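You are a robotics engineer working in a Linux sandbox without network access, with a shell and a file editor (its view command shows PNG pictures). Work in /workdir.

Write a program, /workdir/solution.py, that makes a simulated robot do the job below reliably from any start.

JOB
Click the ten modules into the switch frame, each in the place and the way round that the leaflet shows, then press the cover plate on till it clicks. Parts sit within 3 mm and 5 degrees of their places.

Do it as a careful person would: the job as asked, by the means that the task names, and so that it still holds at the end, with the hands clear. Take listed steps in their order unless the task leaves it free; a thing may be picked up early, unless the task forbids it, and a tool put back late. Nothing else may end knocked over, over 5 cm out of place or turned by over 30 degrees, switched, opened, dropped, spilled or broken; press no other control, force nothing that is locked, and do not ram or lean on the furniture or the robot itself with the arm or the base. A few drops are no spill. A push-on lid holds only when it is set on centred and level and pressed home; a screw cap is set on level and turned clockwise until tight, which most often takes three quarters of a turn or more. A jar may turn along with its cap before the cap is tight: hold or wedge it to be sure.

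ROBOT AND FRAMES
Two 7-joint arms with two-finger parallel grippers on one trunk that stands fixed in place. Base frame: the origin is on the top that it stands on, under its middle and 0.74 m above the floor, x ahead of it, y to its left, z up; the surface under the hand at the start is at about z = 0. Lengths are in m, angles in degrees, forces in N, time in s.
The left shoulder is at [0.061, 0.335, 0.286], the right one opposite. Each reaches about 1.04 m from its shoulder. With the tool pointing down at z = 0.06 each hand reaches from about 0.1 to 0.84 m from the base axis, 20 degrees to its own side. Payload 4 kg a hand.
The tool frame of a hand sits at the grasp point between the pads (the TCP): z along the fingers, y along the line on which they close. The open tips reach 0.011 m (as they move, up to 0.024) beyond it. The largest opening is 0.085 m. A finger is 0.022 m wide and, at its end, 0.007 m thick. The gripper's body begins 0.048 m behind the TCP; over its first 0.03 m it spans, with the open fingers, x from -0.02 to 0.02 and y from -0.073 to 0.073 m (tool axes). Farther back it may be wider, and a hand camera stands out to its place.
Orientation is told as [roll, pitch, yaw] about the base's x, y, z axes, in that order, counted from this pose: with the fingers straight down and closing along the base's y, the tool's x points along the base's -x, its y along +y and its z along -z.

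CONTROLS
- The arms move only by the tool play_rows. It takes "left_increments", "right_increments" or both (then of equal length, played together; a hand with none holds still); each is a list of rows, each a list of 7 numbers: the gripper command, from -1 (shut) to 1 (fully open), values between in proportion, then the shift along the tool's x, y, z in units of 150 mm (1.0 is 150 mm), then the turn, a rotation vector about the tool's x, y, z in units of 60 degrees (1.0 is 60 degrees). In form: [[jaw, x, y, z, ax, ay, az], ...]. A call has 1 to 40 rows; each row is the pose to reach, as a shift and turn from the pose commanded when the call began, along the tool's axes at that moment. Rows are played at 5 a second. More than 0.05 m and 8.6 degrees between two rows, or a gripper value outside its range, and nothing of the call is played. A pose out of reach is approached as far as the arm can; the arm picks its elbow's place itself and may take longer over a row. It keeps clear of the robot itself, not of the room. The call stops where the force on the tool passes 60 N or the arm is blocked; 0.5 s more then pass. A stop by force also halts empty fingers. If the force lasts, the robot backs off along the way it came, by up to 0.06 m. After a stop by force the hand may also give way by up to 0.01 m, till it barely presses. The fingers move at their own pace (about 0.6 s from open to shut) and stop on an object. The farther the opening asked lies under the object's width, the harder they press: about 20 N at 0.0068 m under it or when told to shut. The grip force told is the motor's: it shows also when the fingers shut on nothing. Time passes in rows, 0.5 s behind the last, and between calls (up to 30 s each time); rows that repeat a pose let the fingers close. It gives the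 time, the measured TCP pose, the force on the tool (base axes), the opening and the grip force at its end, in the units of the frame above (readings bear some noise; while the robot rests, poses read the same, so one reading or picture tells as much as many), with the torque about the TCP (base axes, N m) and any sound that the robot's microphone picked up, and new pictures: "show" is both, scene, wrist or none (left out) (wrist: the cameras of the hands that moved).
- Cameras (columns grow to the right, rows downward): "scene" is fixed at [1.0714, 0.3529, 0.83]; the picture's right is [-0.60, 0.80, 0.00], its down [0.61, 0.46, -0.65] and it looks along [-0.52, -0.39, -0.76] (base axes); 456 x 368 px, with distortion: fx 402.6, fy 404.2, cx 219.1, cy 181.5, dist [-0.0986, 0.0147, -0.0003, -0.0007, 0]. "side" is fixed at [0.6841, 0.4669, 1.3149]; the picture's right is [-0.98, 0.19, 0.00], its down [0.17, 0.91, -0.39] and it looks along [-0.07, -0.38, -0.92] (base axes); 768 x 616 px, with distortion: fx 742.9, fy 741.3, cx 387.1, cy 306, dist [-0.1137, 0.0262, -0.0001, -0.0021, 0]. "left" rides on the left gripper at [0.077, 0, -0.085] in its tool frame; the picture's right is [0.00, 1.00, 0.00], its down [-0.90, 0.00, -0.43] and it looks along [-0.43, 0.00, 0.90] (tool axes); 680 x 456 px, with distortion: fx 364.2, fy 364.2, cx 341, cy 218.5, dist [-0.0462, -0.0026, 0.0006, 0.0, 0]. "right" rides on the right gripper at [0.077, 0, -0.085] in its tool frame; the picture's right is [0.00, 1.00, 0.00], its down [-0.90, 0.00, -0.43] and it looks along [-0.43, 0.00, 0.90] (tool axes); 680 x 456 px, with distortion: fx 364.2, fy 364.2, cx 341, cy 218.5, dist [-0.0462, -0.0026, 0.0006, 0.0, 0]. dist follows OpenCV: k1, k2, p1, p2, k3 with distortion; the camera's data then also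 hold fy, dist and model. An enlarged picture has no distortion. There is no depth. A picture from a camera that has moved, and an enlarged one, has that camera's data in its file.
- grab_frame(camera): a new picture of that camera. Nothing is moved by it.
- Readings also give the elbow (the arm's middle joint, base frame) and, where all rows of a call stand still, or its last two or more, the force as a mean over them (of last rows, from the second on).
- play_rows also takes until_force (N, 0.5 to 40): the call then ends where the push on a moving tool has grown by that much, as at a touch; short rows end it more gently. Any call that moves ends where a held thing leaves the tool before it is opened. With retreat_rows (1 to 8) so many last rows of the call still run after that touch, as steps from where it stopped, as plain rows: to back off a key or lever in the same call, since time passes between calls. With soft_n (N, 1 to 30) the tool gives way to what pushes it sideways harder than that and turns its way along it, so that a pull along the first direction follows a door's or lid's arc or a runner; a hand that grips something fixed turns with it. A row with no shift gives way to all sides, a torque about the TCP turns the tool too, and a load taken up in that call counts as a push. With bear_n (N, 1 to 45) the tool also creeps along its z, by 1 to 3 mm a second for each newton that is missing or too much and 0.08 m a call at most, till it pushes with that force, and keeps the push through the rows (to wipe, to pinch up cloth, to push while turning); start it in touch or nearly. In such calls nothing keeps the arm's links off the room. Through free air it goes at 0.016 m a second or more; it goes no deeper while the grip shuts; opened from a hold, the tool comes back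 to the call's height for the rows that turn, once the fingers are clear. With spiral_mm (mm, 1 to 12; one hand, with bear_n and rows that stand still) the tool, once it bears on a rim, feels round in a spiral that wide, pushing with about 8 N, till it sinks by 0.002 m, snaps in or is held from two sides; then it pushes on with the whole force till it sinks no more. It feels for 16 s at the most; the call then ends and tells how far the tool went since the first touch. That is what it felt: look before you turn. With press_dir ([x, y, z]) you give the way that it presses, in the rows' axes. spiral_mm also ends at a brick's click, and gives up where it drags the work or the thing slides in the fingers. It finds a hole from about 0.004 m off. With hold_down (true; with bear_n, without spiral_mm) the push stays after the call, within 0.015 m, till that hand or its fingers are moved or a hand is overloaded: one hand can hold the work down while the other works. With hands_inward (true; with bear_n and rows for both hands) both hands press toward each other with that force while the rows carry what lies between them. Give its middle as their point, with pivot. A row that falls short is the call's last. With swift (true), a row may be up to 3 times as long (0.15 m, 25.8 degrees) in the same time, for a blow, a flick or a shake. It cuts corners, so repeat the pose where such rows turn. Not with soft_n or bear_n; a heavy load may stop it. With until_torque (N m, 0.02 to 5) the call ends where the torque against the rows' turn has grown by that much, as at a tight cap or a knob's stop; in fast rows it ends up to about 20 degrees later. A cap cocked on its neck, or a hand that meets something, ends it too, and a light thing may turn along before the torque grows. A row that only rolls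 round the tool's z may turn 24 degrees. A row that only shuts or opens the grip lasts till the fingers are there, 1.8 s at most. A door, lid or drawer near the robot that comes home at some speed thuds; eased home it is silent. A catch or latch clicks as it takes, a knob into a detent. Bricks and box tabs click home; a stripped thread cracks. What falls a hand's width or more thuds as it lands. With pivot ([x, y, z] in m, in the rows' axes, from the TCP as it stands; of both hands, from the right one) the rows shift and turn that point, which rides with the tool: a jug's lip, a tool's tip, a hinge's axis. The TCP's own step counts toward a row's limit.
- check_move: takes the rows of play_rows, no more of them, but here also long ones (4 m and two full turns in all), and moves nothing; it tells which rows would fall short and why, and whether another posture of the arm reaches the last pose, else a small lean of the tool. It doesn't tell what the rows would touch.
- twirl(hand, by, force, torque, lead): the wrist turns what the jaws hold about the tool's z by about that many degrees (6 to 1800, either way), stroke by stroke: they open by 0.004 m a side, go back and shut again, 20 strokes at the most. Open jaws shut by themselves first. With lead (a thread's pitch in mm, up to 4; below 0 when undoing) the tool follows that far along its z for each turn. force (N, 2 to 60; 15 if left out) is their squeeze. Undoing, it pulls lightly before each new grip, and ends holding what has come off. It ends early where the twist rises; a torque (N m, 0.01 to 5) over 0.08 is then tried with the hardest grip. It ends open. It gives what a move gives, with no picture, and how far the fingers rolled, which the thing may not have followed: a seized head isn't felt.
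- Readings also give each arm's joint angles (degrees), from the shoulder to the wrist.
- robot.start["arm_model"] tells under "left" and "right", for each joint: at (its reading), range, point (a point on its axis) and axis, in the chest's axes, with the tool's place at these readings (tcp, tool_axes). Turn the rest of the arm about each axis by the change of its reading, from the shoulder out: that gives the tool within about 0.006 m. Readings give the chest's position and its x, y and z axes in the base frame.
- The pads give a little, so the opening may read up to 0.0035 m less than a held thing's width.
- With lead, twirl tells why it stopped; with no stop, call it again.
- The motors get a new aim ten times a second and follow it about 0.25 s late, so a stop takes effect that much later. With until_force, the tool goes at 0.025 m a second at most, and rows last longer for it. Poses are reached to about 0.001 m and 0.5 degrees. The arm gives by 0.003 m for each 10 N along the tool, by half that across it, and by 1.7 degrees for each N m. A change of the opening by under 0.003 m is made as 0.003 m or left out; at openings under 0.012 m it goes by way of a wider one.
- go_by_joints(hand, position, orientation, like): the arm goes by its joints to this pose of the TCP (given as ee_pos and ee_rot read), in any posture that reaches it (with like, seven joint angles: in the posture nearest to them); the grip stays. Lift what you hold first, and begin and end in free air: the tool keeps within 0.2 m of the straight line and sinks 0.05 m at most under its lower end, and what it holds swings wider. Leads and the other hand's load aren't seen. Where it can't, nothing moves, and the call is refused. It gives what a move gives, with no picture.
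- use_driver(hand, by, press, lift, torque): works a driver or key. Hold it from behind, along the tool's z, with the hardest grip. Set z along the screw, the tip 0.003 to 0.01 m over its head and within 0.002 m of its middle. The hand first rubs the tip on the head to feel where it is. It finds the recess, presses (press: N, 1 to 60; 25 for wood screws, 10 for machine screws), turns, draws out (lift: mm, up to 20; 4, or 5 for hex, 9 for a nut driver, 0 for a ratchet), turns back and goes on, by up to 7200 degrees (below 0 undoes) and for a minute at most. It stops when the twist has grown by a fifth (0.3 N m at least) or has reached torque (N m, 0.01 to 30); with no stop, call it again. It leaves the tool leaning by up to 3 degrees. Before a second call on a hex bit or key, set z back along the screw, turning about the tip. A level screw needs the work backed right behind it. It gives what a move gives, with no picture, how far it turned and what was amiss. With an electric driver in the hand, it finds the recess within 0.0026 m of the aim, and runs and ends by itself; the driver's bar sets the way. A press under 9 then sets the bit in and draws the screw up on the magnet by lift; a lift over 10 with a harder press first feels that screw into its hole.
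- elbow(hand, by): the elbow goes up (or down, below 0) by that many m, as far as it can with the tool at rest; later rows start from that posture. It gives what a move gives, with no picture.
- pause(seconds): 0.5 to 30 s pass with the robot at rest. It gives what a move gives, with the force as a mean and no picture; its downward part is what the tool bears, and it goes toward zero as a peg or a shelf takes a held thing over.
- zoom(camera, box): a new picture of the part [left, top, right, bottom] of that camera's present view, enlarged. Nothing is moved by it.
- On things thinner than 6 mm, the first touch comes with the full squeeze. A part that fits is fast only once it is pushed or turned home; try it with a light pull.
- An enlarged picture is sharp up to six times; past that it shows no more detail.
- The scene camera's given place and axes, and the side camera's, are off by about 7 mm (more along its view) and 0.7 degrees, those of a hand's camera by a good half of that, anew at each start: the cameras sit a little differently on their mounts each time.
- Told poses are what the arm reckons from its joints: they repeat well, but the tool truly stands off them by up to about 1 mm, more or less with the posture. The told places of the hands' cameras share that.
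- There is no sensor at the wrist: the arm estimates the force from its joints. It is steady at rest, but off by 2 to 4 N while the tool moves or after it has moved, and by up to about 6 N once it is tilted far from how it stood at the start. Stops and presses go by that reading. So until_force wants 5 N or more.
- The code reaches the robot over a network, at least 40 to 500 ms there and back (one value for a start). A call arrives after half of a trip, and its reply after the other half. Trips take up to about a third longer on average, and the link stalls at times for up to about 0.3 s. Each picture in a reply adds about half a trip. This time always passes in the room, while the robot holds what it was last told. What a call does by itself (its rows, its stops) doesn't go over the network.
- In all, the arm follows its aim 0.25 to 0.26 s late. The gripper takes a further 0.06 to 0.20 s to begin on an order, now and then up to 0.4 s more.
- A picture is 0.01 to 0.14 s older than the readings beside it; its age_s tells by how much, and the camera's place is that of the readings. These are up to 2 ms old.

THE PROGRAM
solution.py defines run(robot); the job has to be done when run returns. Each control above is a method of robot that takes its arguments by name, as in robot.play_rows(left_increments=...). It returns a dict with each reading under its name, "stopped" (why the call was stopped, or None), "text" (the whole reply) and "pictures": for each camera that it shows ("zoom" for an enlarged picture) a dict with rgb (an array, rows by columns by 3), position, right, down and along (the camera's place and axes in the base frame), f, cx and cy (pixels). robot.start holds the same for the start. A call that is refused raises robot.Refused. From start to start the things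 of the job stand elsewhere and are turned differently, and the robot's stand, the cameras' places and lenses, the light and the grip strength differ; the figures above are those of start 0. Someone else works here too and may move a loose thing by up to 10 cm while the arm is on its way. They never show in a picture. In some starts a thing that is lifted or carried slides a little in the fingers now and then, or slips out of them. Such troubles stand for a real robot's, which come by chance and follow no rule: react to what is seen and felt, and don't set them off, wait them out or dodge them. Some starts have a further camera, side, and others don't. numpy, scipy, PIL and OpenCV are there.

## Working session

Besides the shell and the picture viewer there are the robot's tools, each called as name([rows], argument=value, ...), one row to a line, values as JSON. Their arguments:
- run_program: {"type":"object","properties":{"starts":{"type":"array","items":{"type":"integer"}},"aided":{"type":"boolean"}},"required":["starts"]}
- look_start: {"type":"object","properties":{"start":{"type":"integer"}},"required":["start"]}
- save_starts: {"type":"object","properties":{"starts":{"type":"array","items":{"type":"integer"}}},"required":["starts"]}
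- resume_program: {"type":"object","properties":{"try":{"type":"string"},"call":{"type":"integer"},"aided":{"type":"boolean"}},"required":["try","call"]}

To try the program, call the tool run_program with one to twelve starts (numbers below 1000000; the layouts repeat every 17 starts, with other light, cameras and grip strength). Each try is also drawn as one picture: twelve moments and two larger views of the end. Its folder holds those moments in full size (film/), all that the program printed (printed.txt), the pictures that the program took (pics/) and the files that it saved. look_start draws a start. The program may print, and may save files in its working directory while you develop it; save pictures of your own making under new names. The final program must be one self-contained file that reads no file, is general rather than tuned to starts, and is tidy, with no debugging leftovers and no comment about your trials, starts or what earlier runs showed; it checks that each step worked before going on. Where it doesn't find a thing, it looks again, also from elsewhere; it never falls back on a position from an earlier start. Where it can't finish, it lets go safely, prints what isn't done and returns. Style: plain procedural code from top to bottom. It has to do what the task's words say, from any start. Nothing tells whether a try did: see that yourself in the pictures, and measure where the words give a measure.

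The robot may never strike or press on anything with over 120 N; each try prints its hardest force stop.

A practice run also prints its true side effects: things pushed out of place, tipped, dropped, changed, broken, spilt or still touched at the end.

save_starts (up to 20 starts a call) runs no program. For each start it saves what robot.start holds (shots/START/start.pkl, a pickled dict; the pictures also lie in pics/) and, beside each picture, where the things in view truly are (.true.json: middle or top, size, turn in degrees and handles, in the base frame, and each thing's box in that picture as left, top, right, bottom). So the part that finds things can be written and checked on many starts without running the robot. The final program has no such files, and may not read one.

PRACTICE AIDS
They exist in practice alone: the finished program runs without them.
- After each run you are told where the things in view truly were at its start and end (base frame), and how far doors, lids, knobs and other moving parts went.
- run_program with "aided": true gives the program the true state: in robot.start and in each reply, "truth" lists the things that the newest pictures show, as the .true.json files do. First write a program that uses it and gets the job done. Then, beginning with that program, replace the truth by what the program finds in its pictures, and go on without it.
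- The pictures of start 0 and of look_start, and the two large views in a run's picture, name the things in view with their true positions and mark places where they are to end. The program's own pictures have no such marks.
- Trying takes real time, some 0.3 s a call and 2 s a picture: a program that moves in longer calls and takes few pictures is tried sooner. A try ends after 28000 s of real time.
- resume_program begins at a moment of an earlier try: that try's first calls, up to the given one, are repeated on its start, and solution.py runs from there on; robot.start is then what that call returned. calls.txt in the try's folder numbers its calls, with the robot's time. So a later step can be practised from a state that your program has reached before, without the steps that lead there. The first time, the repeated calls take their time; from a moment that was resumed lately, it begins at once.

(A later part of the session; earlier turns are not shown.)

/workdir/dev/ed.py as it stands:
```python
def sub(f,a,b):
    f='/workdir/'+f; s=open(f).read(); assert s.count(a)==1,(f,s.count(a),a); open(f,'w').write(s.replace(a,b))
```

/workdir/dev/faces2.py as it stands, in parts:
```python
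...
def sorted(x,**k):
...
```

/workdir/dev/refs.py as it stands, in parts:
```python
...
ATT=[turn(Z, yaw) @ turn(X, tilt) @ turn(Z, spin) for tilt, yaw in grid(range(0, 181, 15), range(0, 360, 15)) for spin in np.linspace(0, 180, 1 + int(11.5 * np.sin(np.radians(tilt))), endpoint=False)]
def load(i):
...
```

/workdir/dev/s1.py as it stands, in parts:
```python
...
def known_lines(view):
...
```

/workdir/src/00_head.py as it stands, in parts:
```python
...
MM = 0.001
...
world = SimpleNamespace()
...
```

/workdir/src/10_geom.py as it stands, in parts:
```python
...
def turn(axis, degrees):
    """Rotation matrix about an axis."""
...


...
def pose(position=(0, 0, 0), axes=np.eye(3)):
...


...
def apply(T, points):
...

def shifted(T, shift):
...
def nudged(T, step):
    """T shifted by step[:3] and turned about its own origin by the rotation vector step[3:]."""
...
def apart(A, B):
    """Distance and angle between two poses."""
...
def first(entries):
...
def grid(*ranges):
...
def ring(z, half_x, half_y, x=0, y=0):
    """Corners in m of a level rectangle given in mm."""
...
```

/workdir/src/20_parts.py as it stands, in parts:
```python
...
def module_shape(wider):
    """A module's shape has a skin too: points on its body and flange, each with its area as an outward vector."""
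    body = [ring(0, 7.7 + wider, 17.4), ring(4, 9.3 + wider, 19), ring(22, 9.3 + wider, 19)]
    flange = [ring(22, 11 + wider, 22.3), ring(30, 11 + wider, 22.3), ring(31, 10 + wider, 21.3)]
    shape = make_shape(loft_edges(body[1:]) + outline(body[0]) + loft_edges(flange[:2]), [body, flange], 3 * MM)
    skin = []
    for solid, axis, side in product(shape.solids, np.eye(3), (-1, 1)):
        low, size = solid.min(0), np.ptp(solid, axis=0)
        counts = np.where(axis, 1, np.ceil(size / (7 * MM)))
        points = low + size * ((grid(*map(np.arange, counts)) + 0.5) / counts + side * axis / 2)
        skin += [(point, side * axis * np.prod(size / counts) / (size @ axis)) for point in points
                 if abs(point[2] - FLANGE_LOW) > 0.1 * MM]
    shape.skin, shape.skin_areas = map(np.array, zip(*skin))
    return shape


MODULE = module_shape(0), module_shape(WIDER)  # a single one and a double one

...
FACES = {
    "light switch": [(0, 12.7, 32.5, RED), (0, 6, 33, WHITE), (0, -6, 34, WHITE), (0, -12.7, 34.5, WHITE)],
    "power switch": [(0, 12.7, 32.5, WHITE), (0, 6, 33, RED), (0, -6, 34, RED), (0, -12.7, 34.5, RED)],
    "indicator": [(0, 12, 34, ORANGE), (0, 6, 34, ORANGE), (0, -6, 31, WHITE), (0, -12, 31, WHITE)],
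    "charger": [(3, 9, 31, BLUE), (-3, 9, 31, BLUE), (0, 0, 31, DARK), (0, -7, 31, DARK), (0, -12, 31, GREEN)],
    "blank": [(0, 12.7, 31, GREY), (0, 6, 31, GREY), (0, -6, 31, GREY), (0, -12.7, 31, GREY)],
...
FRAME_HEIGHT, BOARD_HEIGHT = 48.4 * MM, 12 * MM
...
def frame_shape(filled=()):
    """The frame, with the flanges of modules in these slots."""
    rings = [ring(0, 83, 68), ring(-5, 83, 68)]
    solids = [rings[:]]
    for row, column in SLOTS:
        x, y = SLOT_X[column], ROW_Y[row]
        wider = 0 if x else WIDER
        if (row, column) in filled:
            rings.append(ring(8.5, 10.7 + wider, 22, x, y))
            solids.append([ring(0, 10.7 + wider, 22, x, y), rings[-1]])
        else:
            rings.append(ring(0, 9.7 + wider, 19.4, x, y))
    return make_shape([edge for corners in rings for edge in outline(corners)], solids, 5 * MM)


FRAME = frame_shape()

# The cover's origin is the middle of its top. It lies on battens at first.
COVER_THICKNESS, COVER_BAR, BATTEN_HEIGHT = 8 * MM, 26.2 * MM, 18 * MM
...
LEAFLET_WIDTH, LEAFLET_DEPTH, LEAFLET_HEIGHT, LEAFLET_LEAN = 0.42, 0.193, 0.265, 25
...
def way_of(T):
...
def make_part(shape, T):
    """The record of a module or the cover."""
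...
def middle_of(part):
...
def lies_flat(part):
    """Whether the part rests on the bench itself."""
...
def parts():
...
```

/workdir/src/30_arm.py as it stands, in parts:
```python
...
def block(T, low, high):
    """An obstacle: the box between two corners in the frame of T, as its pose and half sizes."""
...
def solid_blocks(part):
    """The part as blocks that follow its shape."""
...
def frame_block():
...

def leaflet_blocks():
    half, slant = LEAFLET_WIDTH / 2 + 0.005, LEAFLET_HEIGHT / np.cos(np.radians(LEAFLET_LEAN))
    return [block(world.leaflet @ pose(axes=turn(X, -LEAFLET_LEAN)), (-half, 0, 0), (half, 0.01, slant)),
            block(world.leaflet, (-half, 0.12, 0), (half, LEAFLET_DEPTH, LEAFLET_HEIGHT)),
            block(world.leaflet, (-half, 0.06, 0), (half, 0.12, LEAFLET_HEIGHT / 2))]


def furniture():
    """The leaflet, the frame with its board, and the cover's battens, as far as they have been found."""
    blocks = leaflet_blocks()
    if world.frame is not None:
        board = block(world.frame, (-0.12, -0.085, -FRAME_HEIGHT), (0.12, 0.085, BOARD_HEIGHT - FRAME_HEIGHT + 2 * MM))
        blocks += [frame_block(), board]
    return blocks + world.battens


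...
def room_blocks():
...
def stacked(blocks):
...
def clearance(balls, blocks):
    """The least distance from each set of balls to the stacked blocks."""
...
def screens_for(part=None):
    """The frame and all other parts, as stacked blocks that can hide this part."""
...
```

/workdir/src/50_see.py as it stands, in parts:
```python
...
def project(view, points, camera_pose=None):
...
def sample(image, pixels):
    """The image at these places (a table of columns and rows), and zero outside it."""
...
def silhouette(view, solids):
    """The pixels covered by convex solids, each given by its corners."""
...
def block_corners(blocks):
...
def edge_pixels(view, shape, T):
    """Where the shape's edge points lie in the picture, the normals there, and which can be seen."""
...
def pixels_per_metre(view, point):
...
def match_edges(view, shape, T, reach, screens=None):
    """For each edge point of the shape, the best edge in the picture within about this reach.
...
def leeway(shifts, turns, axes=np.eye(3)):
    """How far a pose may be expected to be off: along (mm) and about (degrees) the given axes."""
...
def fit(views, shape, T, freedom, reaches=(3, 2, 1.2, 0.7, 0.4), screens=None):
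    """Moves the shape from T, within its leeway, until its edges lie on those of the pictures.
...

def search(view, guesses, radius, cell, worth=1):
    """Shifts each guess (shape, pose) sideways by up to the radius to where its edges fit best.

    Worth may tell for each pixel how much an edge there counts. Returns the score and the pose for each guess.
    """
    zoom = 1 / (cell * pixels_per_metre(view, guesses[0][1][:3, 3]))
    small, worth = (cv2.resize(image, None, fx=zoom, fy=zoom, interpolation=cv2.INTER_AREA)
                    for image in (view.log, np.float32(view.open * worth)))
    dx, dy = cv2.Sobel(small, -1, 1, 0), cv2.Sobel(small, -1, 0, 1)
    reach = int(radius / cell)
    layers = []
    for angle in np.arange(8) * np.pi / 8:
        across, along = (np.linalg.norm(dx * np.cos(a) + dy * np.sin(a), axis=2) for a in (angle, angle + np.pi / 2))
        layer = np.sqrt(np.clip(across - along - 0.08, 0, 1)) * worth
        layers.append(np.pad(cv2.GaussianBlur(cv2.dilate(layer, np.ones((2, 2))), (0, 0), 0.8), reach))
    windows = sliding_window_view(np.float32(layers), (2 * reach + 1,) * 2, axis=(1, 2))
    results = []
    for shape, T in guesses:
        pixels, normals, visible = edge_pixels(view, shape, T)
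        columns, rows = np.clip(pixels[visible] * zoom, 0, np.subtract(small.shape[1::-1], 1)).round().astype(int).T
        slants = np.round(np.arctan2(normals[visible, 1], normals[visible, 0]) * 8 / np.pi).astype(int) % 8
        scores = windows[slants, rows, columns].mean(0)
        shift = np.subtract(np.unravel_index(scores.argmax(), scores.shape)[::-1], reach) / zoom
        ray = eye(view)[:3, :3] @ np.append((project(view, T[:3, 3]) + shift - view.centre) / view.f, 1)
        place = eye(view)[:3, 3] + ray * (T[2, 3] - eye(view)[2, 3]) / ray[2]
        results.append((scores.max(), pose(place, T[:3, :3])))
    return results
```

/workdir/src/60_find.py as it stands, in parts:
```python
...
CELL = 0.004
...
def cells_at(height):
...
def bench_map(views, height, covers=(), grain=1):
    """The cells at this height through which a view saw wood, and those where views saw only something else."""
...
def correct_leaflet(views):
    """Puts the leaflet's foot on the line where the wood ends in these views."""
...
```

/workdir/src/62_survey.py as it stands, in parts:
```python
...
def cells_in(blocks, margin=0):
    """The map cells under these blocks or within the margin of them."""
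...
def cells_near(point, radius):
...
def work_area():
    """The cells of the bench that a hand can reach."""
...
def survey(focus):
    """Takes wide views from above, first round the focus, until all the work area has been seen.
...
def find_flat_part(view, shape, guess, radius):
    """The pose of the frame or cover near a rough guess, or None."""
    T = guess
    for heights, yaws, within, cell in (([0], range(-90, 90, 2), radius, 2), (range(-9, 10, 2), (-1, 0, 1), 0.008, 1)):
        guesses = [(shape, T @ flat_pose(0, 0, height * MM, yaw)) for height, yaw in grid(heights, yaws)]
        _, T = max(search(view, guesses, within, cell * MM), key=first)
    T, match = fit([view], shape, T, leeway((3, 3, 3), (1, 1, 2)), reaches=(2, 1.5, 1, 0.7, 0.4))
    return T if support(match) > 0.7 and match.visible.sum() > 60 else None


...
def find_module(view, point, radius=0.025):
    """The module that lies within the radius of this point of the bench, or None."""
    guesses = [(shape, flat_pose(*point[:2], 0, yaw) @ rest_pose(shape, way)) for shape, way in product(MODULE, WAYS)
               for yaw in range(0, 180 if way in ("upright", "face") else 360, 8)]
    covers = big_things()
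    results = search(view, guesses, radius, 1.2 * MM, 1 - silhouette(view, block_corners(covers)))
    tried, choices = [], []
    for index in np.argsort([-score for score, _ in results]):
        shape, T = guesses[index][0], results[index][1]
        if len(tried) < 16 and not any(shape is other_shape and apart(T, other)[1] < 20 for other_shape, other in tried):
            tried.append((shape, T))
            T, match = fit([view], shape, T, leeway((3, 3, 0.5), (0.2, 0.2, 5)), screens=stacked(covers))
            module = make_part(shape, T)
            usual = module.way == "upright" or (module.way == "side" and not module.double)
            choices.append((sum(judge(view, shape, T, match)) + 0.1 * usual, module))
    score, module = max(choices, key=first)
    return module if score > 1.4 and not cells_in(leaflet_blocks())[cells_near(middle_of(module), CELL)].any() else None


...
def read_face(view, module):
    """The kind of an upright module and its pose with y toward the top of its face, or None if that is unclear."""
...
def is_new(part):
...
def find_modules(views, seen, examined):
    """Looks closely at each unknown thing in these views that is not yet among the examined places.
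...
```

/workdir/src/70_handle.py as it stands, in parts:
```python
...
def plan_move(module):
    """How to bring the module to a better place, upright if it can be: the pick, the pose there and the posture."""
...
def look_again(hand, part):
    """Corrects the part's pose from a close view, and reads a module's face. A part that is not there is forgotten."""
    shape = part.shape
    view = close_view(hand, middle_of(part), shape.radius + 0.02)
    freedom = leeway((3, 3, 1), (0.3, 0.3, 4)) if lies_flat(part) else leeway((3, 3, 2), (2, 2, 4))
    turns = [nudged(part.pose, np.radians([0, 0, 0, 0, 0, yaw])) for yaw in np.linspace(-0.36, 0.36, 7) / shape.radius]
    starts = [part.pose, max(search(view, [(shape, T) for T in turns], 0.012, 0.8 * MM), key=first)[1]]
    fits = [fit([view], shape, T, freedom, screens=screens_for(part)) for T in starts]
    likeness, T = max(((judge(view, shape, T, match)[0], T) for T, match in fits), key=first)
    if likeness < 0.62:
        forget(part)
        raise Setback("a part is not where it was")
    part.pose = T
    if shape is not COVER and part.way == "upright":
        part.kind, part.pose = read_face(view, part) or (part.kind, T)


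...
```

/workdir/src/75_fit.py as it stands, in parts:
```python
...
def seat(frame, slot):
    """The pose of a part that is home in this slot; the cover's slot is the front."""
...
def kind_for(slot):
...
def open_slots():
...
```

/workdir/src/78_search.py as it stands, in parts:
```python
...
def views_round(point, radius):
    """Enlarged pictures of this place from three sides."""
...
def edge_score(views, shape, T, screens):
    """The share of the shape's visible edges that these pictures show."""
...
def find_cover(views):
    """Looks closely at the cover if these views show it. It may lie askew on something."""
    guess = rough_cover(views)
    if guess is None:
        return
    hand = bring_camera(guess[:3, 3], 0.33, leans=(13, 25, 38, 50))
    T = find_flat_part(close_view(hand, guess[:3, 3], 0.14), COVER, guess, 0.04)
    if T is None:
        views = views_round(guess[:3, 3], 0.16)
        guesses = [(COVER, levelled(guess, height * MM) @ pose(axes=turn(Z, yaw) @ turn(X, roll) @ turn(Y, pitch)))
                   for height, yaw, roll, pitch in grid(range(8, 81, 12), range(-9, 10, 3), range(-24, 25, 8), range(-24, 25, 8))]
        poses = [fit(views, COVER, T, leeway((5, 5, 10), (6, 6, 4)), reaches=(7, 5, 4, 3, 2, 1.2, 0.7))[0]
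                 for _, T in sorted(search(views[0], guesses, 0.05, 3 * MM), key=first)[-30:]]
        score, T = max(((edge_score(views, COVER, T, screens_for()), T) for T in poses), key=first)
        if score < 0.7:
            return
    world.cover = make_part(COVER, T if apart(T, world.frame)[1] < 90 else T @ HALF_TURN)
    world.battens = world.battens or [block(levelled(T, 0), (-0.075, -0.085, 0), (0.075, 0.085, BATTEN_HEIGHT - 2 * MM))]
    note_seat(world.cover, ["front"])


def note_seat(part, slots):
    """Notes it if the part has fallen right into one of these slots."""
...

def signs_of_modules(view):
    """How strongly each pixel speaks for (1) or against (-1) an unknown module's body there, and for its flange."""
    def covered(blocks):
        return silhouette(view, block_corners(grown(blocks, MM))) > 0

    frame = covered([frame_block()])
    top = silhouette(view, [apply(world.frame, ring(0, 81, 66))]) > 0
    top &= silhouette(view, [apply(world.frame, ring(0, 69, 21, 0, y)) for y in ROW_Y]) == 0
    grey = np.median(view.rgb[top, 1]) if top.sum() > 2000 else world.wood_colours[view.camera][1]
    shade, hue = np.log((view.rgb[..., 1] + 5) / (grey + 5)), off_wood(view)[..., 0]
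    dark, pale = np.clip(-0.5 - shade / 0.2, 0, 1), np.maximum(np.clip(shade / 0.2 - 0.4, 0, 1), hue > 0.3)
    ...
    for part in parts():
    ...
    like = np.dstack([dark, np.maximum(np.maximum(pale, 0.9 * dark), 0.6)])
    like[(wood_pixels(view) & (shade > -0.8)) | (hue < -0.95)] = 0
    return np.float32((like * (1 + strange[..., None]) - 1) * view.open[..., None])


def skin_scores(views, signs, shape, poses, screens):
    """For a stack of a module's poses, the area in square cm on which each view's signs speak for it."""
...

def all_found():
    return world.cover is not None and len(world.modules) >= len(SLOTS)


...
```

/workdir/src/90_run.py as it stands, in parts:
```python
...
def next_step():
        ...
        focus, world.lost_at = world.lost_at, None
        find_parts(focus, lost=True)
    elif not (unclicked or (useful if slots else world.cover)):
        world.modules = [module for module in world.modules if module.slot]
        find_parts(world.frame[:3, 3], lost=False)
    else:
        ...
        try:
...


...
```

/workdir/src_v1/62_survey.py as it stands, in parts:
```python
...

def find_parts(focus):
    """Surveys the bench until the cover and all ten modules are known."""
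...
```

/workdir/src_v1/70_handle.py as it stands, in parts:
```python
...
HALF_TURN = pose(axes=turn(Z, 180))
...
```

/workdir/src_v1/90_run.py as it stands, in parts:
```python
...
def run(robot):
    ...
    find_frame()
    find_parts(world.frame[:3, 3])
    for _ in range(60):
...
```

View /workdir/view/m.jpg

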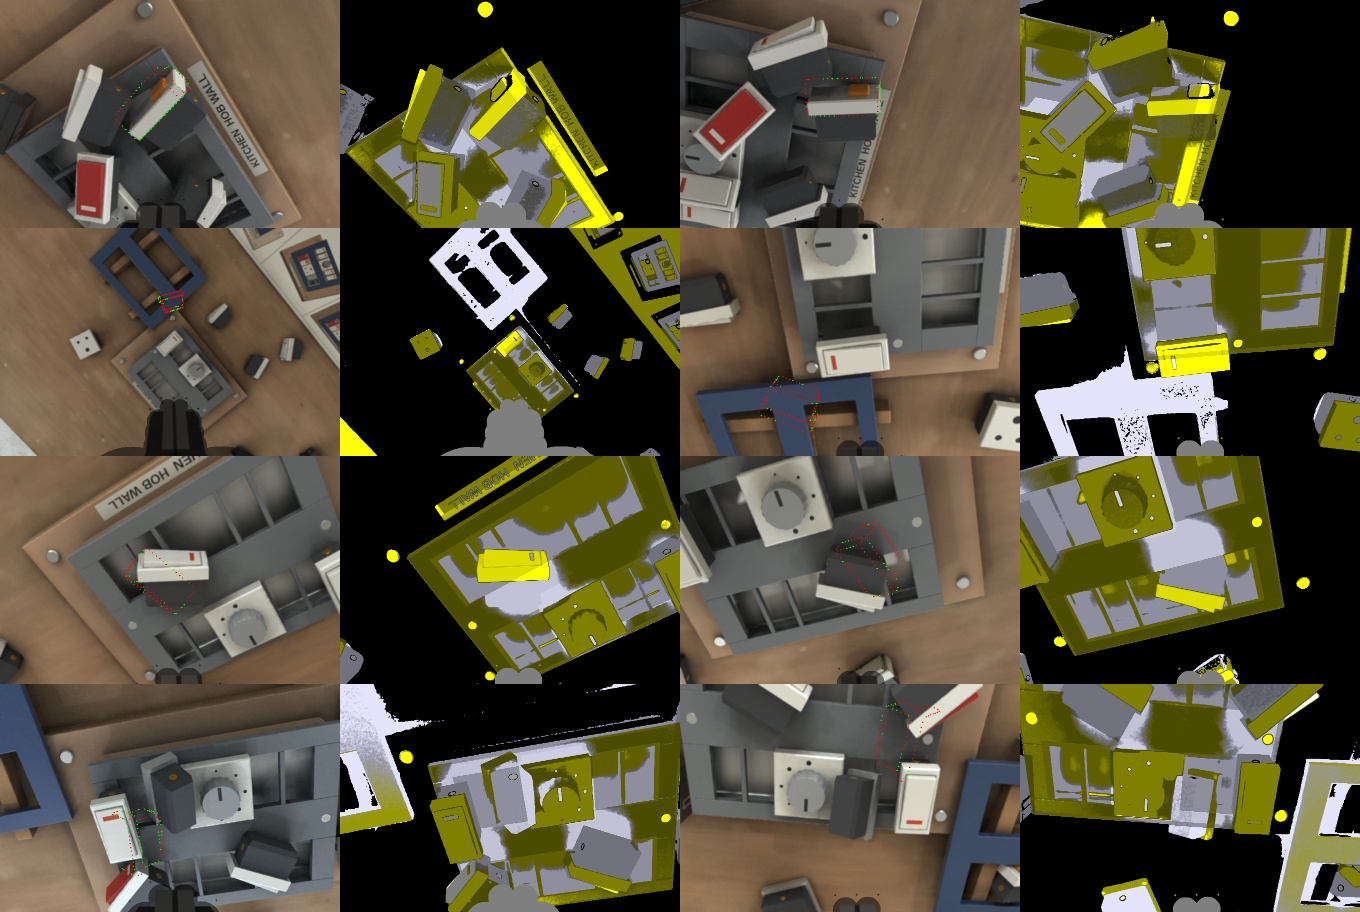

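```bash
cd /workdir && cp src/78_search.py /tmp/78_signs.py && python3 - <<'E'
import sys; sys.path.insert(0,'dev')
from ed import sub
s=open('src/50_see.py').read(); a=s.index('def search(')
s=s[:a]+'''def shift_grid(radius, step, heights=(0,)):
    steps = np.arange(-int(radius / step), int(radius / step) + 1) * step
    return grid(steps, steps, heights)


def edge_windows(view, zoom, reach, worth):
    """For each of eight slants and each pixel of the picture at this zoom, the strength of such edges round about."""
    small, worth = (cv2.resize(image, None, fx=zoom, fy=zoom, interpolation=cv2.INTER_AREA)
                    for image in (view.log, np.float32(view.open * worth)))
    dx, dy = cv2.Sobel(small, -1, 1, 0), cv2.Sobel(small, -1, 0, 1)
    layers = []
    for angle in np.arange(8) * np.pi / 8:
        across, along = (np.linalg.norm(dx * np.cos(a) + dy * np.sin(a), axis=2) for a in (angle, angle + np.pi / 2))
        layer = np.sqrt(np.clip(across - along - 0.08, 0, 1)) * worth
        layers.append(np.pad(cv2.GaussianBlur(cv2.dilate(layer, np.ones((2, 2))), (0, 0), 0.8), reach))
    return sliding_window_view(np.float32(layers), (2 * reach + 1,) * 2, axis=(1, 2))


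def search(views, guesses, shifts, cell, worth=lambda view: 1):
    """Gives each guess (shape, pose) that one of the shifts with which its edges fit best. Returns them, the best first.

    Cell is the detail looked at. Worth may tell for each pixel of a view how much an edge there counts.
    """
    middle = np.mean([apply(T, shape.middle) for shape, T in guesses], 0)
    lookups = []
    for view in views:
        zoom = 1 / (cell * pixels_per_metre(view, middle))
        offsets = ((project(view, middle + shifts) - project(view, middle)) * zoom).round().astype(int)
        reach = np.abs(offsets).max()
        lookups.append((view, zoom, (offsets + reach) @ [1, 2 * reach + 1], edge_windows(view, zoom, reach, worth(view))))
    results = []
    for shape, T in guesses:
        scores = 0
        for view, zoom, offsets, windows in lookups:
            pixels, normals, visible = edge_pixels(view, shape, T)
            columns, rows = np.clip(pixels[visible] * zoom, 0, np.subtract(windows.shape[2:0:-1], 1)).round().astype(int).T
            slants = np.round(np.arctan2(normals[visible, 1], normals[visible, 0]) * 8 / np.pi).astype(int) % 8
            scores += windows[slants, rows, columns].mean(0).take(offsets)
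        results.append((-scores.max(), (shape, shifted(T, shifts[scores.argmax()]))))
    return [guess for _, guess in sorted(results, key=first)]
'''
open('src/50_see.py','w').write(s)
sub('src/62_survey.py','_, T = max(search(view, guesses, within, cell * MM), key=first)','_, T = search([view], guesses, shift_grid(within, cell * MM), cell * MM)[0]')
sub('src/62_survey.py','''    results = search(view, guesses, radius, 1.2 * MM, 1 - silhouette(view, block_corners(covers)))
    tried, choices = [], []
    for index in np.argsort([-score for score, _ in results]):
        shape, T = guesses[index][0], results[index][1]
''','''    tried, choices = [], []
    for shape, T in search([view], guesses, shift_grid(radius, MM), 1.2 * MM, lambda view: 1 - silhouette(view, block_corners(covers))):
''')
sub('src/70_handle.py','max(search(view, [(shape, T) for T in turns], 0.012, 0.8 * MM), key=first)[1]]','search([view], [(shape, T) for T in turns], shift_grid(0.012, 0.8 * MM), 0.8 * MM)[0][1]]')
sub('src/78_search.py','for _, T in sorted(search(views[0], guesses, 0.05, 3 * MM), key=first)[-30:]]','for _, T in search(views, guesses, shift_grid(0.05, 3 * MM), 3 * MM)[:20]]')
sub('src/78_search.py','hue < -0.95','hue < -0.8')
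E
cat > dev/s3.py <<'E'
from refs import *
from s1 import known_lines
import time
def same(A,B,shape): return min(apart(A,B@f)[1] for f in ([pose(axes=turn(Z,a)) for a in range(0,360,90)] if shape is MODULE[1] else [pose(),HALF_TURN]))
R=[]; rs=np.random.default_rng(0)
for i in ([int(a) for a in sys.argv[2:]] or range(int(sys.argv[1]),len(K),2)):
    k,V=load(i); shape=MODULE[k['truth']['size'][0]>.03]; c=apply(k['ref'],shape.middle); V=V[-3:]; t=time.time()
    p=np.append(c[:2]+rs.uniform(-.02,.02,2),.055); S=[signs_of_modules(v) for v in V]; sc=screens_for()
    res=search(V,[(shape,pose(p-A@shape.middle,A)) for A in ATT],shift_grid(.026,2*MM,np.arange(-.044,.04,.003)),1.8*MM,lambda v:1-.6*known_lines(v)); t1=time.time()-t
    out=[]
    for _,T in res[:60]:
        T,_=fit(V,shape,T,leeway((3,3,3),(8,8,8)),reaches=(3,2,1.4,1,.6),screens=sc)
        out.append((edge_score(V,shape,T,sc),np.maximum(skin_scores(V,S,shape,T[None],sc),0).mean(),np.linalg.norm(apply(T,shape.middle)-c)<.004 and same(T,k['ref'],shape)<11,is_new(make_part(shape,T)),T))
    g=[j for j,o in enumerate(out) if o[2]]; b=sorted([o[:2] for o in out if not o[2] and o[3]])[::-1]
    print(i,'rank',g[:3],'good',g and np.round(max(out[j][:2] for j in g),2),'bad',np.round(b[:2],2).tolist(),'%.1f %.1fs'%(t1,time.time()-t),flush=True); R.append((i,out))
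E
export OMP_NUM_THREADS=1; time (python3 dev/s3.py 0 > /tmp/o0 2>&1 & python3 dev/s3.py 1 > /tmp/o1 2>&1; wait); cat /tmp/o0 /tmp/o1 | sort -n
```

```text
0 rank [] good [] bad [[0.72, 0.96], [0.66, 3.63]] 4.9 10.2s
1 rank [16, 17, 18] good [0.86 3.87] bad [[0.7, 3.84], [0.7, 0.91]] 5.2 10.9s
2 rank [7, 8, 33] good [ 0.8  10.03] bad [[0.71, 9.45], [0.59, 7.59]] 6.5 13.1s
3 rank [] good [] bad [[0.76, 4.05], [0.71, 3.89]] 5.0 10.7s
4 rank [0, 3, 11] good [0.88 9.48] bad [[0.63, 3.0], [0.6, 8.66]] 4.9 9.2s
5 rank [1, 2, 3] good [0.95 8.69] bad [[0.8, 9.15], [0.75, 8.7]] 6.6 12.5s
6 rank [22, 31, 35] good [0.84 9.22] bad [[0.69, 3.76], [0.69, 3.98]] 4.5 9.6s
7 rank [1, 2] good [0.78 9.95] bad [[0.54, 11.72], [0.54, 10.03]] 6.5 11.0s
8 rank [0, 1, 2] good [ 0.93 17.01] bad [[0.76, 16.04], [0.73, 17.38]] 5.8 11.9s
9 rank [] good [] bad [[0.83, 2.26], [0.79, 2.18]] 5.4 10.3s
10 rank [11, 32] good [0.85 2.88] bad [[0.67, 0.63], [0.63, 0.0]] 5.6 10.2s
11 rank [0, 1, 6] good [0.88 2.64] bad [[0.7, 1.8], [0.66, 2.4]] 5.3 9.4s
12 rank [0, 1, 2] good [0.97 8.6 ] bad [[0.76, 7.67], [0.75, 7.61]] 3.2 6.8s
13 rank [8, 9, 11] good [0.78 2.85] bad [[0.72, 3.06], [0.7, 2.41]] 4.3 9.3s
14 rank [0, 1, 6] good [0.94 7.57] bad [[0.66, 7.28], [0.63, 1.72]] 4.9 10.0s
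15 rank [12, 16, 39] good [0.92 7.77] bad [[0.76, 7.85], [0.76, 7.86]] 5.4 12.4s
16 rank [12, 13, 30] good [0.84 4.73] bad [[0.73, 2.15], [0.72, 2.17]] 5.2 10.2s
17 rank [0, 1, 2] good [ 0.92 10.57] bad [[0.74, 10.44], [0.68, 10.07]] 5.4 10.2s
18 rank [4] good [0.86 3.52] bad [[0.81, 1.08], [0.79, 2.92]] 4.9 9.6s
19 rank [2, 29, 41] good [0.9 0. ] bad [[0.71, 1.92], [0.66, 0.76]] 5.2 9.6s
20 rank [] good [] bad [[0.81, 5.37], [0.8, 6.78]] 4.4 9.0s
21 rank [1, 2, 3] good [0.95 8.02] bad [[0.77, 7.27], [0.73, 7.89]] 5.2 9.9s
22 rank [0, 1] good [0.97 9.09] bad [[0.83, 7.99], [0.81, 8.49]] 4.8 9.3s
23 rank [0, 11, 14] good [0.89 6.24] bad [[0.8, 5.99], [0.76, 6.42]] 4.4 9.2s
24 rank [0, 4, 6] good [ 0.9  13.86] bad [[0.77, 13.59], [0.77, 12.84]] 3.0 5.8s
25 rank [2, 10, 15] good [ 0.94 11.49] bad [[0.78, 11.71], [0.75, 11.22]] 4.2 9.2s
26 rank [0, 11, 13] good [0.87 2.44] bad [[0.78, 0.0], [0.73, 0.58]] 4.8 9.8s
real	2m16.995s
user	4m7.616s
sys	0m0.360s
```

```bash
cd /workdir && python3 - <<'E'
import sys; sys.path.insert(0,'dev')
from ed import sub
s=open('src/20_parts.py').read(); a=s.index('    """A module\'s shape has a skin'); b=s.index('    body = [ring(0, 7.7'); c=s.index('    skin = []'); d=s.index('MODULE = module_shape')
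s=s[:a]+s[b:c].replace('shape = make_shape','return make_shape')+'\n\n'+s[d:]
open('src/20_parts.py','w').write(s)
sub('src/20_parts.py','''FRAME = frame_shape()
''','''FRAME = frame_shape()
FRAME_BARS = [(83, 16.6, 0, 0), (83, 6.3, 0, 61.7), (83, 6.3, 0, -61.7), (8.5, 68, 74.5, 0), (8.5, 68, -74.5, 0)]
''')
s=open('src/78_search.py').read(); a=s.index('def signs_of_modules'); b=s.index('def all_found')
s=s[:a]+'''def edge_worth(view):
    """How much an edge at each pixel tells of an unknown thing: less where a known thing has one."""
    worth = np.ones(view.open.shape, np.float32)
    frame = frame_shape([module.slot for module in world.modules])
    for shape, T, part in [(frame, world.frame, None)] + [(part.shape, part.pose, part) for part in parts()]:
        match = match_edges(view, shape, T, MM, screens_for(part))
        ends = project(view, apply(T, shape.points[:, None] + np.array([[-3], [3]]) * MM * shape.tangents[:, None]))
        cv2.polylines(worth, list(ends[match.visible].round().astype(np.int32)), False, 0.4, int(2.4 * MM * match.scale) + 1)
    return worth


def room_round(shape, T):
    """How far a module at T is from all that is known, or (below zero) how deep it is in it."""
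    bars = [block(world.frame, *ring(0, *bar)[[2, 0]] - [0.012 * Z, 0 * Z]) for bar in FRAME_BARS]
    board = block(world.frame, (-0.12, -0.085, -FRAME_HEIGHT), (0.12, 0.085, BOARD_HEIGHT - FRAME_HEIGHT))
    blocks = room_blocks()[:1] + leaflet_blocks() + bars + [board] + [each for part in parts() for each in solid_blocks(part)]
    points = apply(T, np.vstack([shape.corners, shape.points, shape.middle]))
    return clearance(np.c_[points, np.zeros(len(points))], stacked(blocks))


def stray_near(views, shapes, point):
    """The module, of one of these shapes, that the views show lying anyhow near the point, or None."""
    attitudes = [turn(Z, yaw) @ turn(X, tilt) @ turn(Z, spin) for tilt, yaw in grid(range(0, 181, 15), range(0, 360, 15))
                 for spin in np.linspace(0, 180, 1 + int(11.5 * np.sin(np.radians(tilt))), endpoint=False)]
    screens, choices = screens_for(), []

    def try_out(shape, T):
        T, _ = fit(views, shape, T, leeway((3, 3, 3), (8, 8, 8)), reaches=(3, 2, 1.4, 1, 0.6), screens=screens)
        room = room_round(shape, T)
        if -3 * MM < room < 0.02:
            choices.append((edge_score(views, shape, T, screens), shape, T))

    for shape in shapes:
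        guesses = [(shape, pose(point - axes @ shape.middle, axes)) for axes in attitudes]
        for guess in search(views, guesses, shift_grid(0.026, 2 * MM, np.arange(-0.044, 0.04, 0.003)), 1.8 * MM, edge_worth)[:40]:
            try_out(*guess)
        for slot, (roll, pitch) in product(open_slots(), [(0, 0), (-25, 0), (25, 0), (0, -25), (0, 25)]):
            T = seat(world.frame, slot) @ pose((0, 0, 0.025 + 0.01 * bool(roll or pitch)), turn(X, roll) @ turn(Y, pitch)) @ pose(-0.023 * Z)
            if np.linalg.norm((T[:3, 3] - point)[:2]) < 0.04:
                try_out(shape, T)
    for _ in range(3):
        for score, shape, T in sorted(choices, key=first)[-3:] * 5:
            if score > 0.6:
                middle = T @ pose(shape.middle)
                try_out(shape, nudged(middle, world.random.normal(0, [2 * MM] * 3 + [0.2] * 3)) @ pose(-shape.middle))
    return sorted(choices, key=first)[::-1]


'''+s[b:]
open('src/78_search.py','w').write(s)
E
cat > dev/s3.py <<'E'
from refs import *
import time
def same(A,B,shape): return min(apart(A,B@f)[1] for f in ([pose(axes=turn(Z,a)) for a in range(0,360,90)] if shape is MODULE[1] else [pose(),HALF_TURN]))
rs=np.random.default_rng(0)
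def nov(V,shape,T):
    M=[match_edges(v,shape,T,.0007,screens_for()) for v in V]
    return sum((np.minimum(m.weights/.6,1)*(sample(edge_worth(v),[m.pixels])[0]>.9)).sum() for v,m in zip(V,M))/len(V),sum(m.visible.sum() for m in M)/len(V)
def d(o,V): return '%.2f room %.0f nov %.0f/%.0f'%(o[0],room_round(*o[1:])*1e3,*nov(V,*o[1:]))
for i in ([int(a) for a in sys.argv[2:]] or range(int(sys.argv[1]),len(K),2)):
    k,V=load(i); shape=MODULE[k['truth']['size'][0]>.03]; c=apply(k['ref'],shape.middle); V=V[-3:]; t=time.time()
    p=np.append(c[:2]+rs.uniform(-.02,.02,2),.055)
    out=stray_near(V,[shape],p); o=out[0]; t=time.time()-t
    r='%d best %s err %.0f %.0f'%(i,d(o,V),np.linalg.norm(apply(o[2],shape.middle)-c)*1e3,same(o[2],k['ref'],shape))
    m=make_part(shape,k['ref']); m.kind=[n for n in FACES if n[:5]==k['truth']['name'][:5]][0]; note_seat(m,open_slots()); world.modules.append(m)
    out=stray_near(V,[shape],np.append(c[:2]+rs.uniform(-.04,.04,2),.055))
    print(r,'| neg',out and d(out[0],V),'%.0fs'%t,flush=True)
E
export OMP_NUM_THREADS=1; time (python3 dev/s3.py 0 > /tmp/o0 2>&1 & python3 dev/s3.py 1 > /tmp/o1 2>&1; wait); cat /tmp/o0 /tmp/o1 | sort -n
```

```text
0 best 1.00 room 0 nov 22/69 err 1 5 | neg 0.67 room 14 nov 20/89 10s
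1 best 0.86 room -1 nov 81/122 err 0 0 | neg 0.37 room 11 nov 27/92 11s
2 best 0.80 room 1 nov 73/128 err 1 10 | neg [] 13s
3 best 0.89 room 1 nov 52/91 err 1 0 | neg 0.43 room 3 nov 33/103 11s
4 best 0.88 room 0 nov 79/114 err 1 3 | neg 0.46 room 3 nov 23/84 12s
5 best 0.96 room 1 nov 78/112 err 0 1 | neg 0.60 room -2 nov 5/57 15s
6 best 0.84 room 0 nov 86/122 err 0 2 | neg 0.53 room 4 nov 34/127 8s
7 best 0.85 room -0 nov 85/104 err 1 1 | neg 0.43 room 3 nov 36/117 9s
8 best 0.84 room -1 nov 72/103 err 0 1 | neg [] 8s
9 best 0.98 room -1 nov 30/59 err 2 8 | neg [] 10s
10 best 0.84 room -0 nov 62/100 err 2 2 | neg 0.62 room -3 nov 5/50 9s
11 best 0.89 room 1 nov 53/66 err 1 1 | neg 0.61 room -0 nov 6/68 10s
12 best 0.98 room 2 nov 84/92 err 0 1 | neg [] 15s
13 best 0.96 room 14 nov 91/112 err 0 1 | neg [] 16s
14 best 0.94 room 0 nov 93/110 err 0 2 | neg 0.47 room 7 nov 21/96 14s
15 best 0.92 room 0 nov 87/122 err 0 0 | neg 0.51 room -3 nov 13/87 14s
16 best 0.88 room 2 nov 66/109 err 1 4 | neg 0.66 room -2 nov 25/88 12s
17 best 0.93 room 2 nov 93/103 err 0 0 | neg [] 12s
18 best 0.85 room 2 nov 55/91 err 2 2 | neg 0.55 room -1 nov 3/19 14s
19 best 0.91 room 0 nov 60/104 err 0 0 | neg 0.65 room -3 nov 31/81 11s
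20 best 0.96 room 0 nov 56/81 err 1 1 | neg 0.83 room -3 nov 34/110 13s
21 best 0.95 room 0 nov 83/118 err 0 0 | neg 0.54 room -2 nov 11/23 11s
22 best 0.97 room 3 nov 80/89 err 0 1 | neg 0.70 room -2 nov 31/116 9s
23 best 0.90 room 3 nov 92/118 err 1 5 | neg 0.64 room -1 nov 6/66 9s
24 best 0.90 room -0 nov 101/118 err 1 3 | neg 0.69 room -1 nov 50/114 7s
25 best 0.94 room 6 nov 91/97 err 1 2 | neg 0.49 room 0 nov 29/70 10s
26 best 0.88 room 2 nov 83/141 err 0 1 | neg [] 9s
real	4m35.759s
user	8m33.378s
sys	0m0.438s
```

```bash
cd /workdir && python3 - <<'E'
import sys; sys.path.insert(0,'dev')
from ed import sub
s=open('src/78_search.py').read(); a=s.index('def room_round'); 
s=s[:a]+'''def room_round(shape, T):
    """How far a module at T is from all that is known, or (below zero) how deep it is in it."""
    bars = [block(world.frame, ring(-12, *bar)[2], ring(0, *bar)[0]) for bar in FRAME_BARS]
    blocks = room_blocks()[:1] + leaflet_blocks() + bars + [board_block()] + [each for part in parts() for each in solid_blocks(part)]
    points = apply(T, np.vstack([shape.corners, shape.points, shape.middle]))
    return clearance(np.c_[points, np.zeros(len(points))], stacked(blocks))


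def slot_guesses(point):
    """Poses of a module that has fallen straight or cocked into an open slot near the point."""
    seats = [seat(world.frame, slot) for slot in open_slots()]
    ways = [pose(2 * MM * Z)] + [pose(0.035 * Z, turn(axis, 25)) @ pose(-0.023 * Z) for axis in (X, -X, Y, -Y)]
    return [T @ way for T, way in product(seats, ways) if np.linalg.norm((T[:3, 3] - point)[:2]) < 0.04]


def stray_near(views, shape, point):
    """The module of this shape that the views show lying anyhow near the point, or None."""
    attitudes = [turn(Z, yaw) @ turn(X, tilt) @ turn(Z, spin) for tilt, yaw in grid(range(0, 181, 15), range(0, 360, 15))
                 for spin in np.linspace(0, 180, 1 + int(11.5 * np.sin(np.radians(tilt))), endpoint=False)]
    guesses = search(views, [(shape, pose(point - axes @ shape.middle, axes)) for axes in attitudes],
                     shift_grid(0.026, 2 * MM, np.arange(-0.044, 0.04, 0.003)), 1.8 * MM, edge_worth)
    poses, screens, best = [T for _, T in guesses[:40]] + slot_guesses(point), screens_for(), []
    for _ in range(4):
        poses = [fit(views, shape, T, leeway((3, 3, 3), (8, 8, 8)), (3, 2, 1.4, 1, 0.6), screens)[0] for T in poses]
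        best += [(edge_score(views, shape, T, screens), T) for T in poses if -3 * MM < room_round(shape, T) < 0.02]
        best = sorted((each for each in best if each[0] > 0.6), key=first)[-3:]
        poses = [nudged(T @ pose(shape.middle), world.random.normal(0, [2 * MM] * 3 + [0.2] * 3)) @ pose(-shape.middle)
                 for _, T in best * 5]
    return make_part(shape, best[-1][1]) if best and best[-1][0] > 0.76 else None


def missing_shapes():
    counts = [sum(module.shape is shape for module in world.modules) for shape in MODULE]
    return [shape for shape, count, wanted in zip(MODULE, counts, (8, 2)) if count < wanted]


def find_strays(focus):
    """Looks for the missing modules on and beside all that stands on the bench, first near the focus."""
    foot = block(world.leaflet, (-LEAFLET_WIDTH / 2, -0.01, 0), (LEAFLET_WIDTH / 2, -0.01, 0))
    things = [board_block(), foot] + world.battens + world.clutter + (solid_blocks(world.cover) if world.cover else [])
    lattice = np.s_[world.random.integers(12)::12, world.random.integers(12)::12]
    points = sorted(cells_at(0.055)[lattice][(cells_in(things, 0.035) & work_area())[lattice]],
                    key=lambda point: np.linalg.norm(point - focus))
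    while points and missing_shapes():
        near = [point for point in points if np.linalg.norm(point - points[0]) < 0.07]
        points = [point for point in points if np.linalg.norm(point - near[0]) >= 0.07]
        try:
            views = views_round(near[0], 0.11)
        except Setback:
            continue
        for point in near:
            for module in [stray_near(views, shape, point) for shape in missing_shapes()]:
                if module and is_new(module):
                    world.modules.append(module)
                    if module.way == "upright":
                        module.kind, module.pose = read_face(views[0], module) or (None, module.pose)
                        note_seat(module, [slot for slot in open_slots() if kind_for(slot) == module.kind])


def find_parts(focus):
    """Surveys the bench, first round the focus, until the cover and all ten modules are known."""
    examined = []
    for views, seen in survey(focus):
        correct_leaflet(views)
        bare = bench_map(views, 0.012)[0]
        world.bare = np.where(seen, bare, world.bare)
        world.modules = [module for module in world.modules
                         if not (lies_flat(module) and (seen & bare)[cells_near(middle_of(module), 2 * CELL)].all())]
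        try:
            if world.cover is None:
                find_cover(views)
            find_modules(views, seen, examined)
        except Setback:
            continue
        if world.cover and not missing_shapes():
            return
    find_strays(focus)
'''
open('src/78_search.py','w').write(s)
sub('src/30_arm.py','''def leaflet_blocks():''','''def board_block():
    return block(world.frame, (-0.12, -0.085, -FRAME_HEIGHT), (0.12, 0.085, BOARD_HEIGHT - FRAME_HEIGHT))


def leaflet_blocks():''')
sub('src/30_arm.py','''    blocks = leaflet_blocks()
    if world.frame is not None:
        board = block(world.frame, (-0.12, -0.085, -FRAME_HEIGHT), (0.12, 0.085, BOARD_HEIGHT - FRAME_HEIGHT + 2 * MM))
        blocks += [frame_block(), board]
    return blocks + world.battens''','''    return leaflet_blocks() + ([] if world.frame is None else [frame_block(), board_block()]) + world.battens''')
sub('src/90_run.py','find_parts(focus, lost=True)','find_parts(focus)')
sub('src/90_run.py','find_parts(world.frame[:3, 3], lost=False)','find_parts(world.frame[:3, 3])')
E
cat > dev/s3.py <<'E'
from refs import *
import time,rp
def same(A,B,shape): return min(apart(A,B@f)[1] for f in ([pose(axes=turn(Z,a)) for a in range(0,360,90)] if shape is MODULE[1] else [pose(),HALF_TURN]))
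rs=np.random.default_rng(1)
def small(v,z):
    v.log,v.rgb=(cv2.GaussianBlur(cv2.resize(x,None,fx=z,fy=z,interpolation=cv2.INTER_AREA),(0,0),.55) for x in (v.log,v.rgb)); v.open=cv2.resize(v.open,v.log.shape[1::-1],interpolation=0); v.f*=z; v.centre=(v.centre+.5)*z-.5; return v
S=[]; _e=rp.edge_score
def es(*a): S.append(_e(*a)); return S[-1]
rp.edge_score=es
for i in ([int(a) for a in sys.argv[2:]] or range(int(sys.argv[1]),len(K),2)):
    k,V=load(i); shape=MODULE[k['truth']['size'][0]>.03]; c=apply(k['ref'],shape.middle); V=[small(v,.68) for v in V[1:][-3:]]; S.clear()
    m=stray_near(V,shape,np.append(c[:2]+rs.uniform(-.024,.024,2),.055))
    r='%d %.2f %s'%(i,max(S,default=0),m and 'err %.0f %.0f'%(np.linalg.norm(middle_of(m)-c)*1e3,same(m.pose,k['ref'],shape)))
    m=make_part(shape,k['ref']); m.kind=[n for n in FACES if n[:5]==k['truth']['name'][:5]][0]; note_seat(m,open_slots()); world.modules.append(m); S.clear()
    stray_near(V,shape,np.append(c[:2]+rs.uniform(-.04,.04,2),.055)); m.kind=m.slot=None
    try: p,T,q=plan_move(m); pl=(m.way,p.tilt,round(p.width*1e3),way_of(T))
    except Setback as e: pl='NO PLAN '+m.way
    print(r,'neg %.2f'%max(S,default=0),pl,flush=True)
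E
export OMP_NUM_THREADS=1; time (python3 dev/s3.py 0 > /tmp/o0 2>&1 & python3 dev/s3.py 1 > /tmp/o1 2>&1; wait); cat /tmp/o0 /tmp/o1 | sort -n; grep -h -o '{"name": "batten rest"[^}]*}' shots/*/pics/*.true.json | head -2; python3 -c "
import json,glob
for f in glob.glob('shots/*/pics/*.true.json'):
    t=[t for t in json.load(open(f))['things'] if 'batten' in t['name']]
    if t: print(t); break"
```

```text
0 0.95 err 0 2 neg 0.87 NO PLAN upright
1 0.80 err 0 1 neg 0.38 ('side', -30, 45, 'upright')
2 0.75 None neg 0.00 ('side', -10, 45, 'upright')
3 0.90 err 1 1 neg 0.56 ('upright', 0, 22, 'upright')
4 0.87 err 1 1 neg 0.51 ('side', 10, 45, 'side')
5 0.93 err 0 0 neg 0.00 ('upright', -20, 45, 'upright')
6 0.82 err 0 2 neg 0.00 ('side', -40, 45, 'side')
7 0.81 err 0 2 neg 0.53 ('end', 0, 33, 'side')
8 0.92 err 0 1 neg 0.00 ('upright', -10, 45, 'upright')
9 0.98 err 1 7 neg 0.00 NO PLAN upright
10 0.85 err 1 5 neg 0.74 ('upright', -40, 22, 'upright')
11 0.86 err 1 1 neg 0.00 ('end', 0, 22, 'end')
12 0.96 err 0 1 neg 0.45 ('upright', -30, 45, 'upright')
13 0.88 err 0 2 neg 0.00 ('upright', 10, 45, 'upright')
14 0.91 err 1 2 neg 0.61 ('side', -30, 45, 'upright')
15 0.89 err 0 0 neg 0.78 ('side', 10, 45, 'side')
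16 0.87 err 1 4 neg 0.55 ('side', 20, 45, 'upright')
17 0.91 err 0 1 neg 0.60 ('side', 0, 45, 'side')
18 0.85 err 2 4 neg 0.57 ('upright', 10, 22, 'upright')
19 0.84 err 0 2 neg 0.67 ('side', -20, 33, 'side')
20 0.87 err 1 2 neg 0.74 ('upright', 10, 45, 'upright')
21 0.93 err 0 0 neg 0.59 ('side', -30, 45, 'upright')
22 0.91 err 0 2 neg 0.69 ('upright', -10, 22, 'upright')
23 0.88 err 0 5 neg 0.62 ('side', 0, 45, 'side')
24 0.81 err 7 21 neg 0.64 NO PLAN side
25 0.91 err 1 2 neg 0.50 ('side', -40, 45, 'side')
26 0.86 err 0 1 neg 0.00 ('face', -30, 19, 'end')
{"name": "batten rest", "centre": [0.547, 0.419, 0.009], "size": [0.104, 0.17, 0.018], "yaw": -153.0, "tilt": 0, "foot_top_z": [0.0, 0.018], "box": [370, 145, 560, 298]}
{"name": "batten rest", "centre": [0.547, 0.419, 0.009], "size": [0.104, 0.17, 0.018], "yaw": -153.0, "tilt": 0, "foot_top_z": [0.0, 0.018], "box": [684, 195, 707, 272]}
[{'name': 'batten rest', 'centre': [0.547, 0.419, 0.009], 'size': [0.104, 0.17, 0.018], 'yaw': -153.0, 'tilt': 0, 'foot_top_z': [0.0, 0.018], 'box': [83, 320, 164, 441]}]
real	3m25.748s
user	6m47.681s
sys	0m0.443s
```

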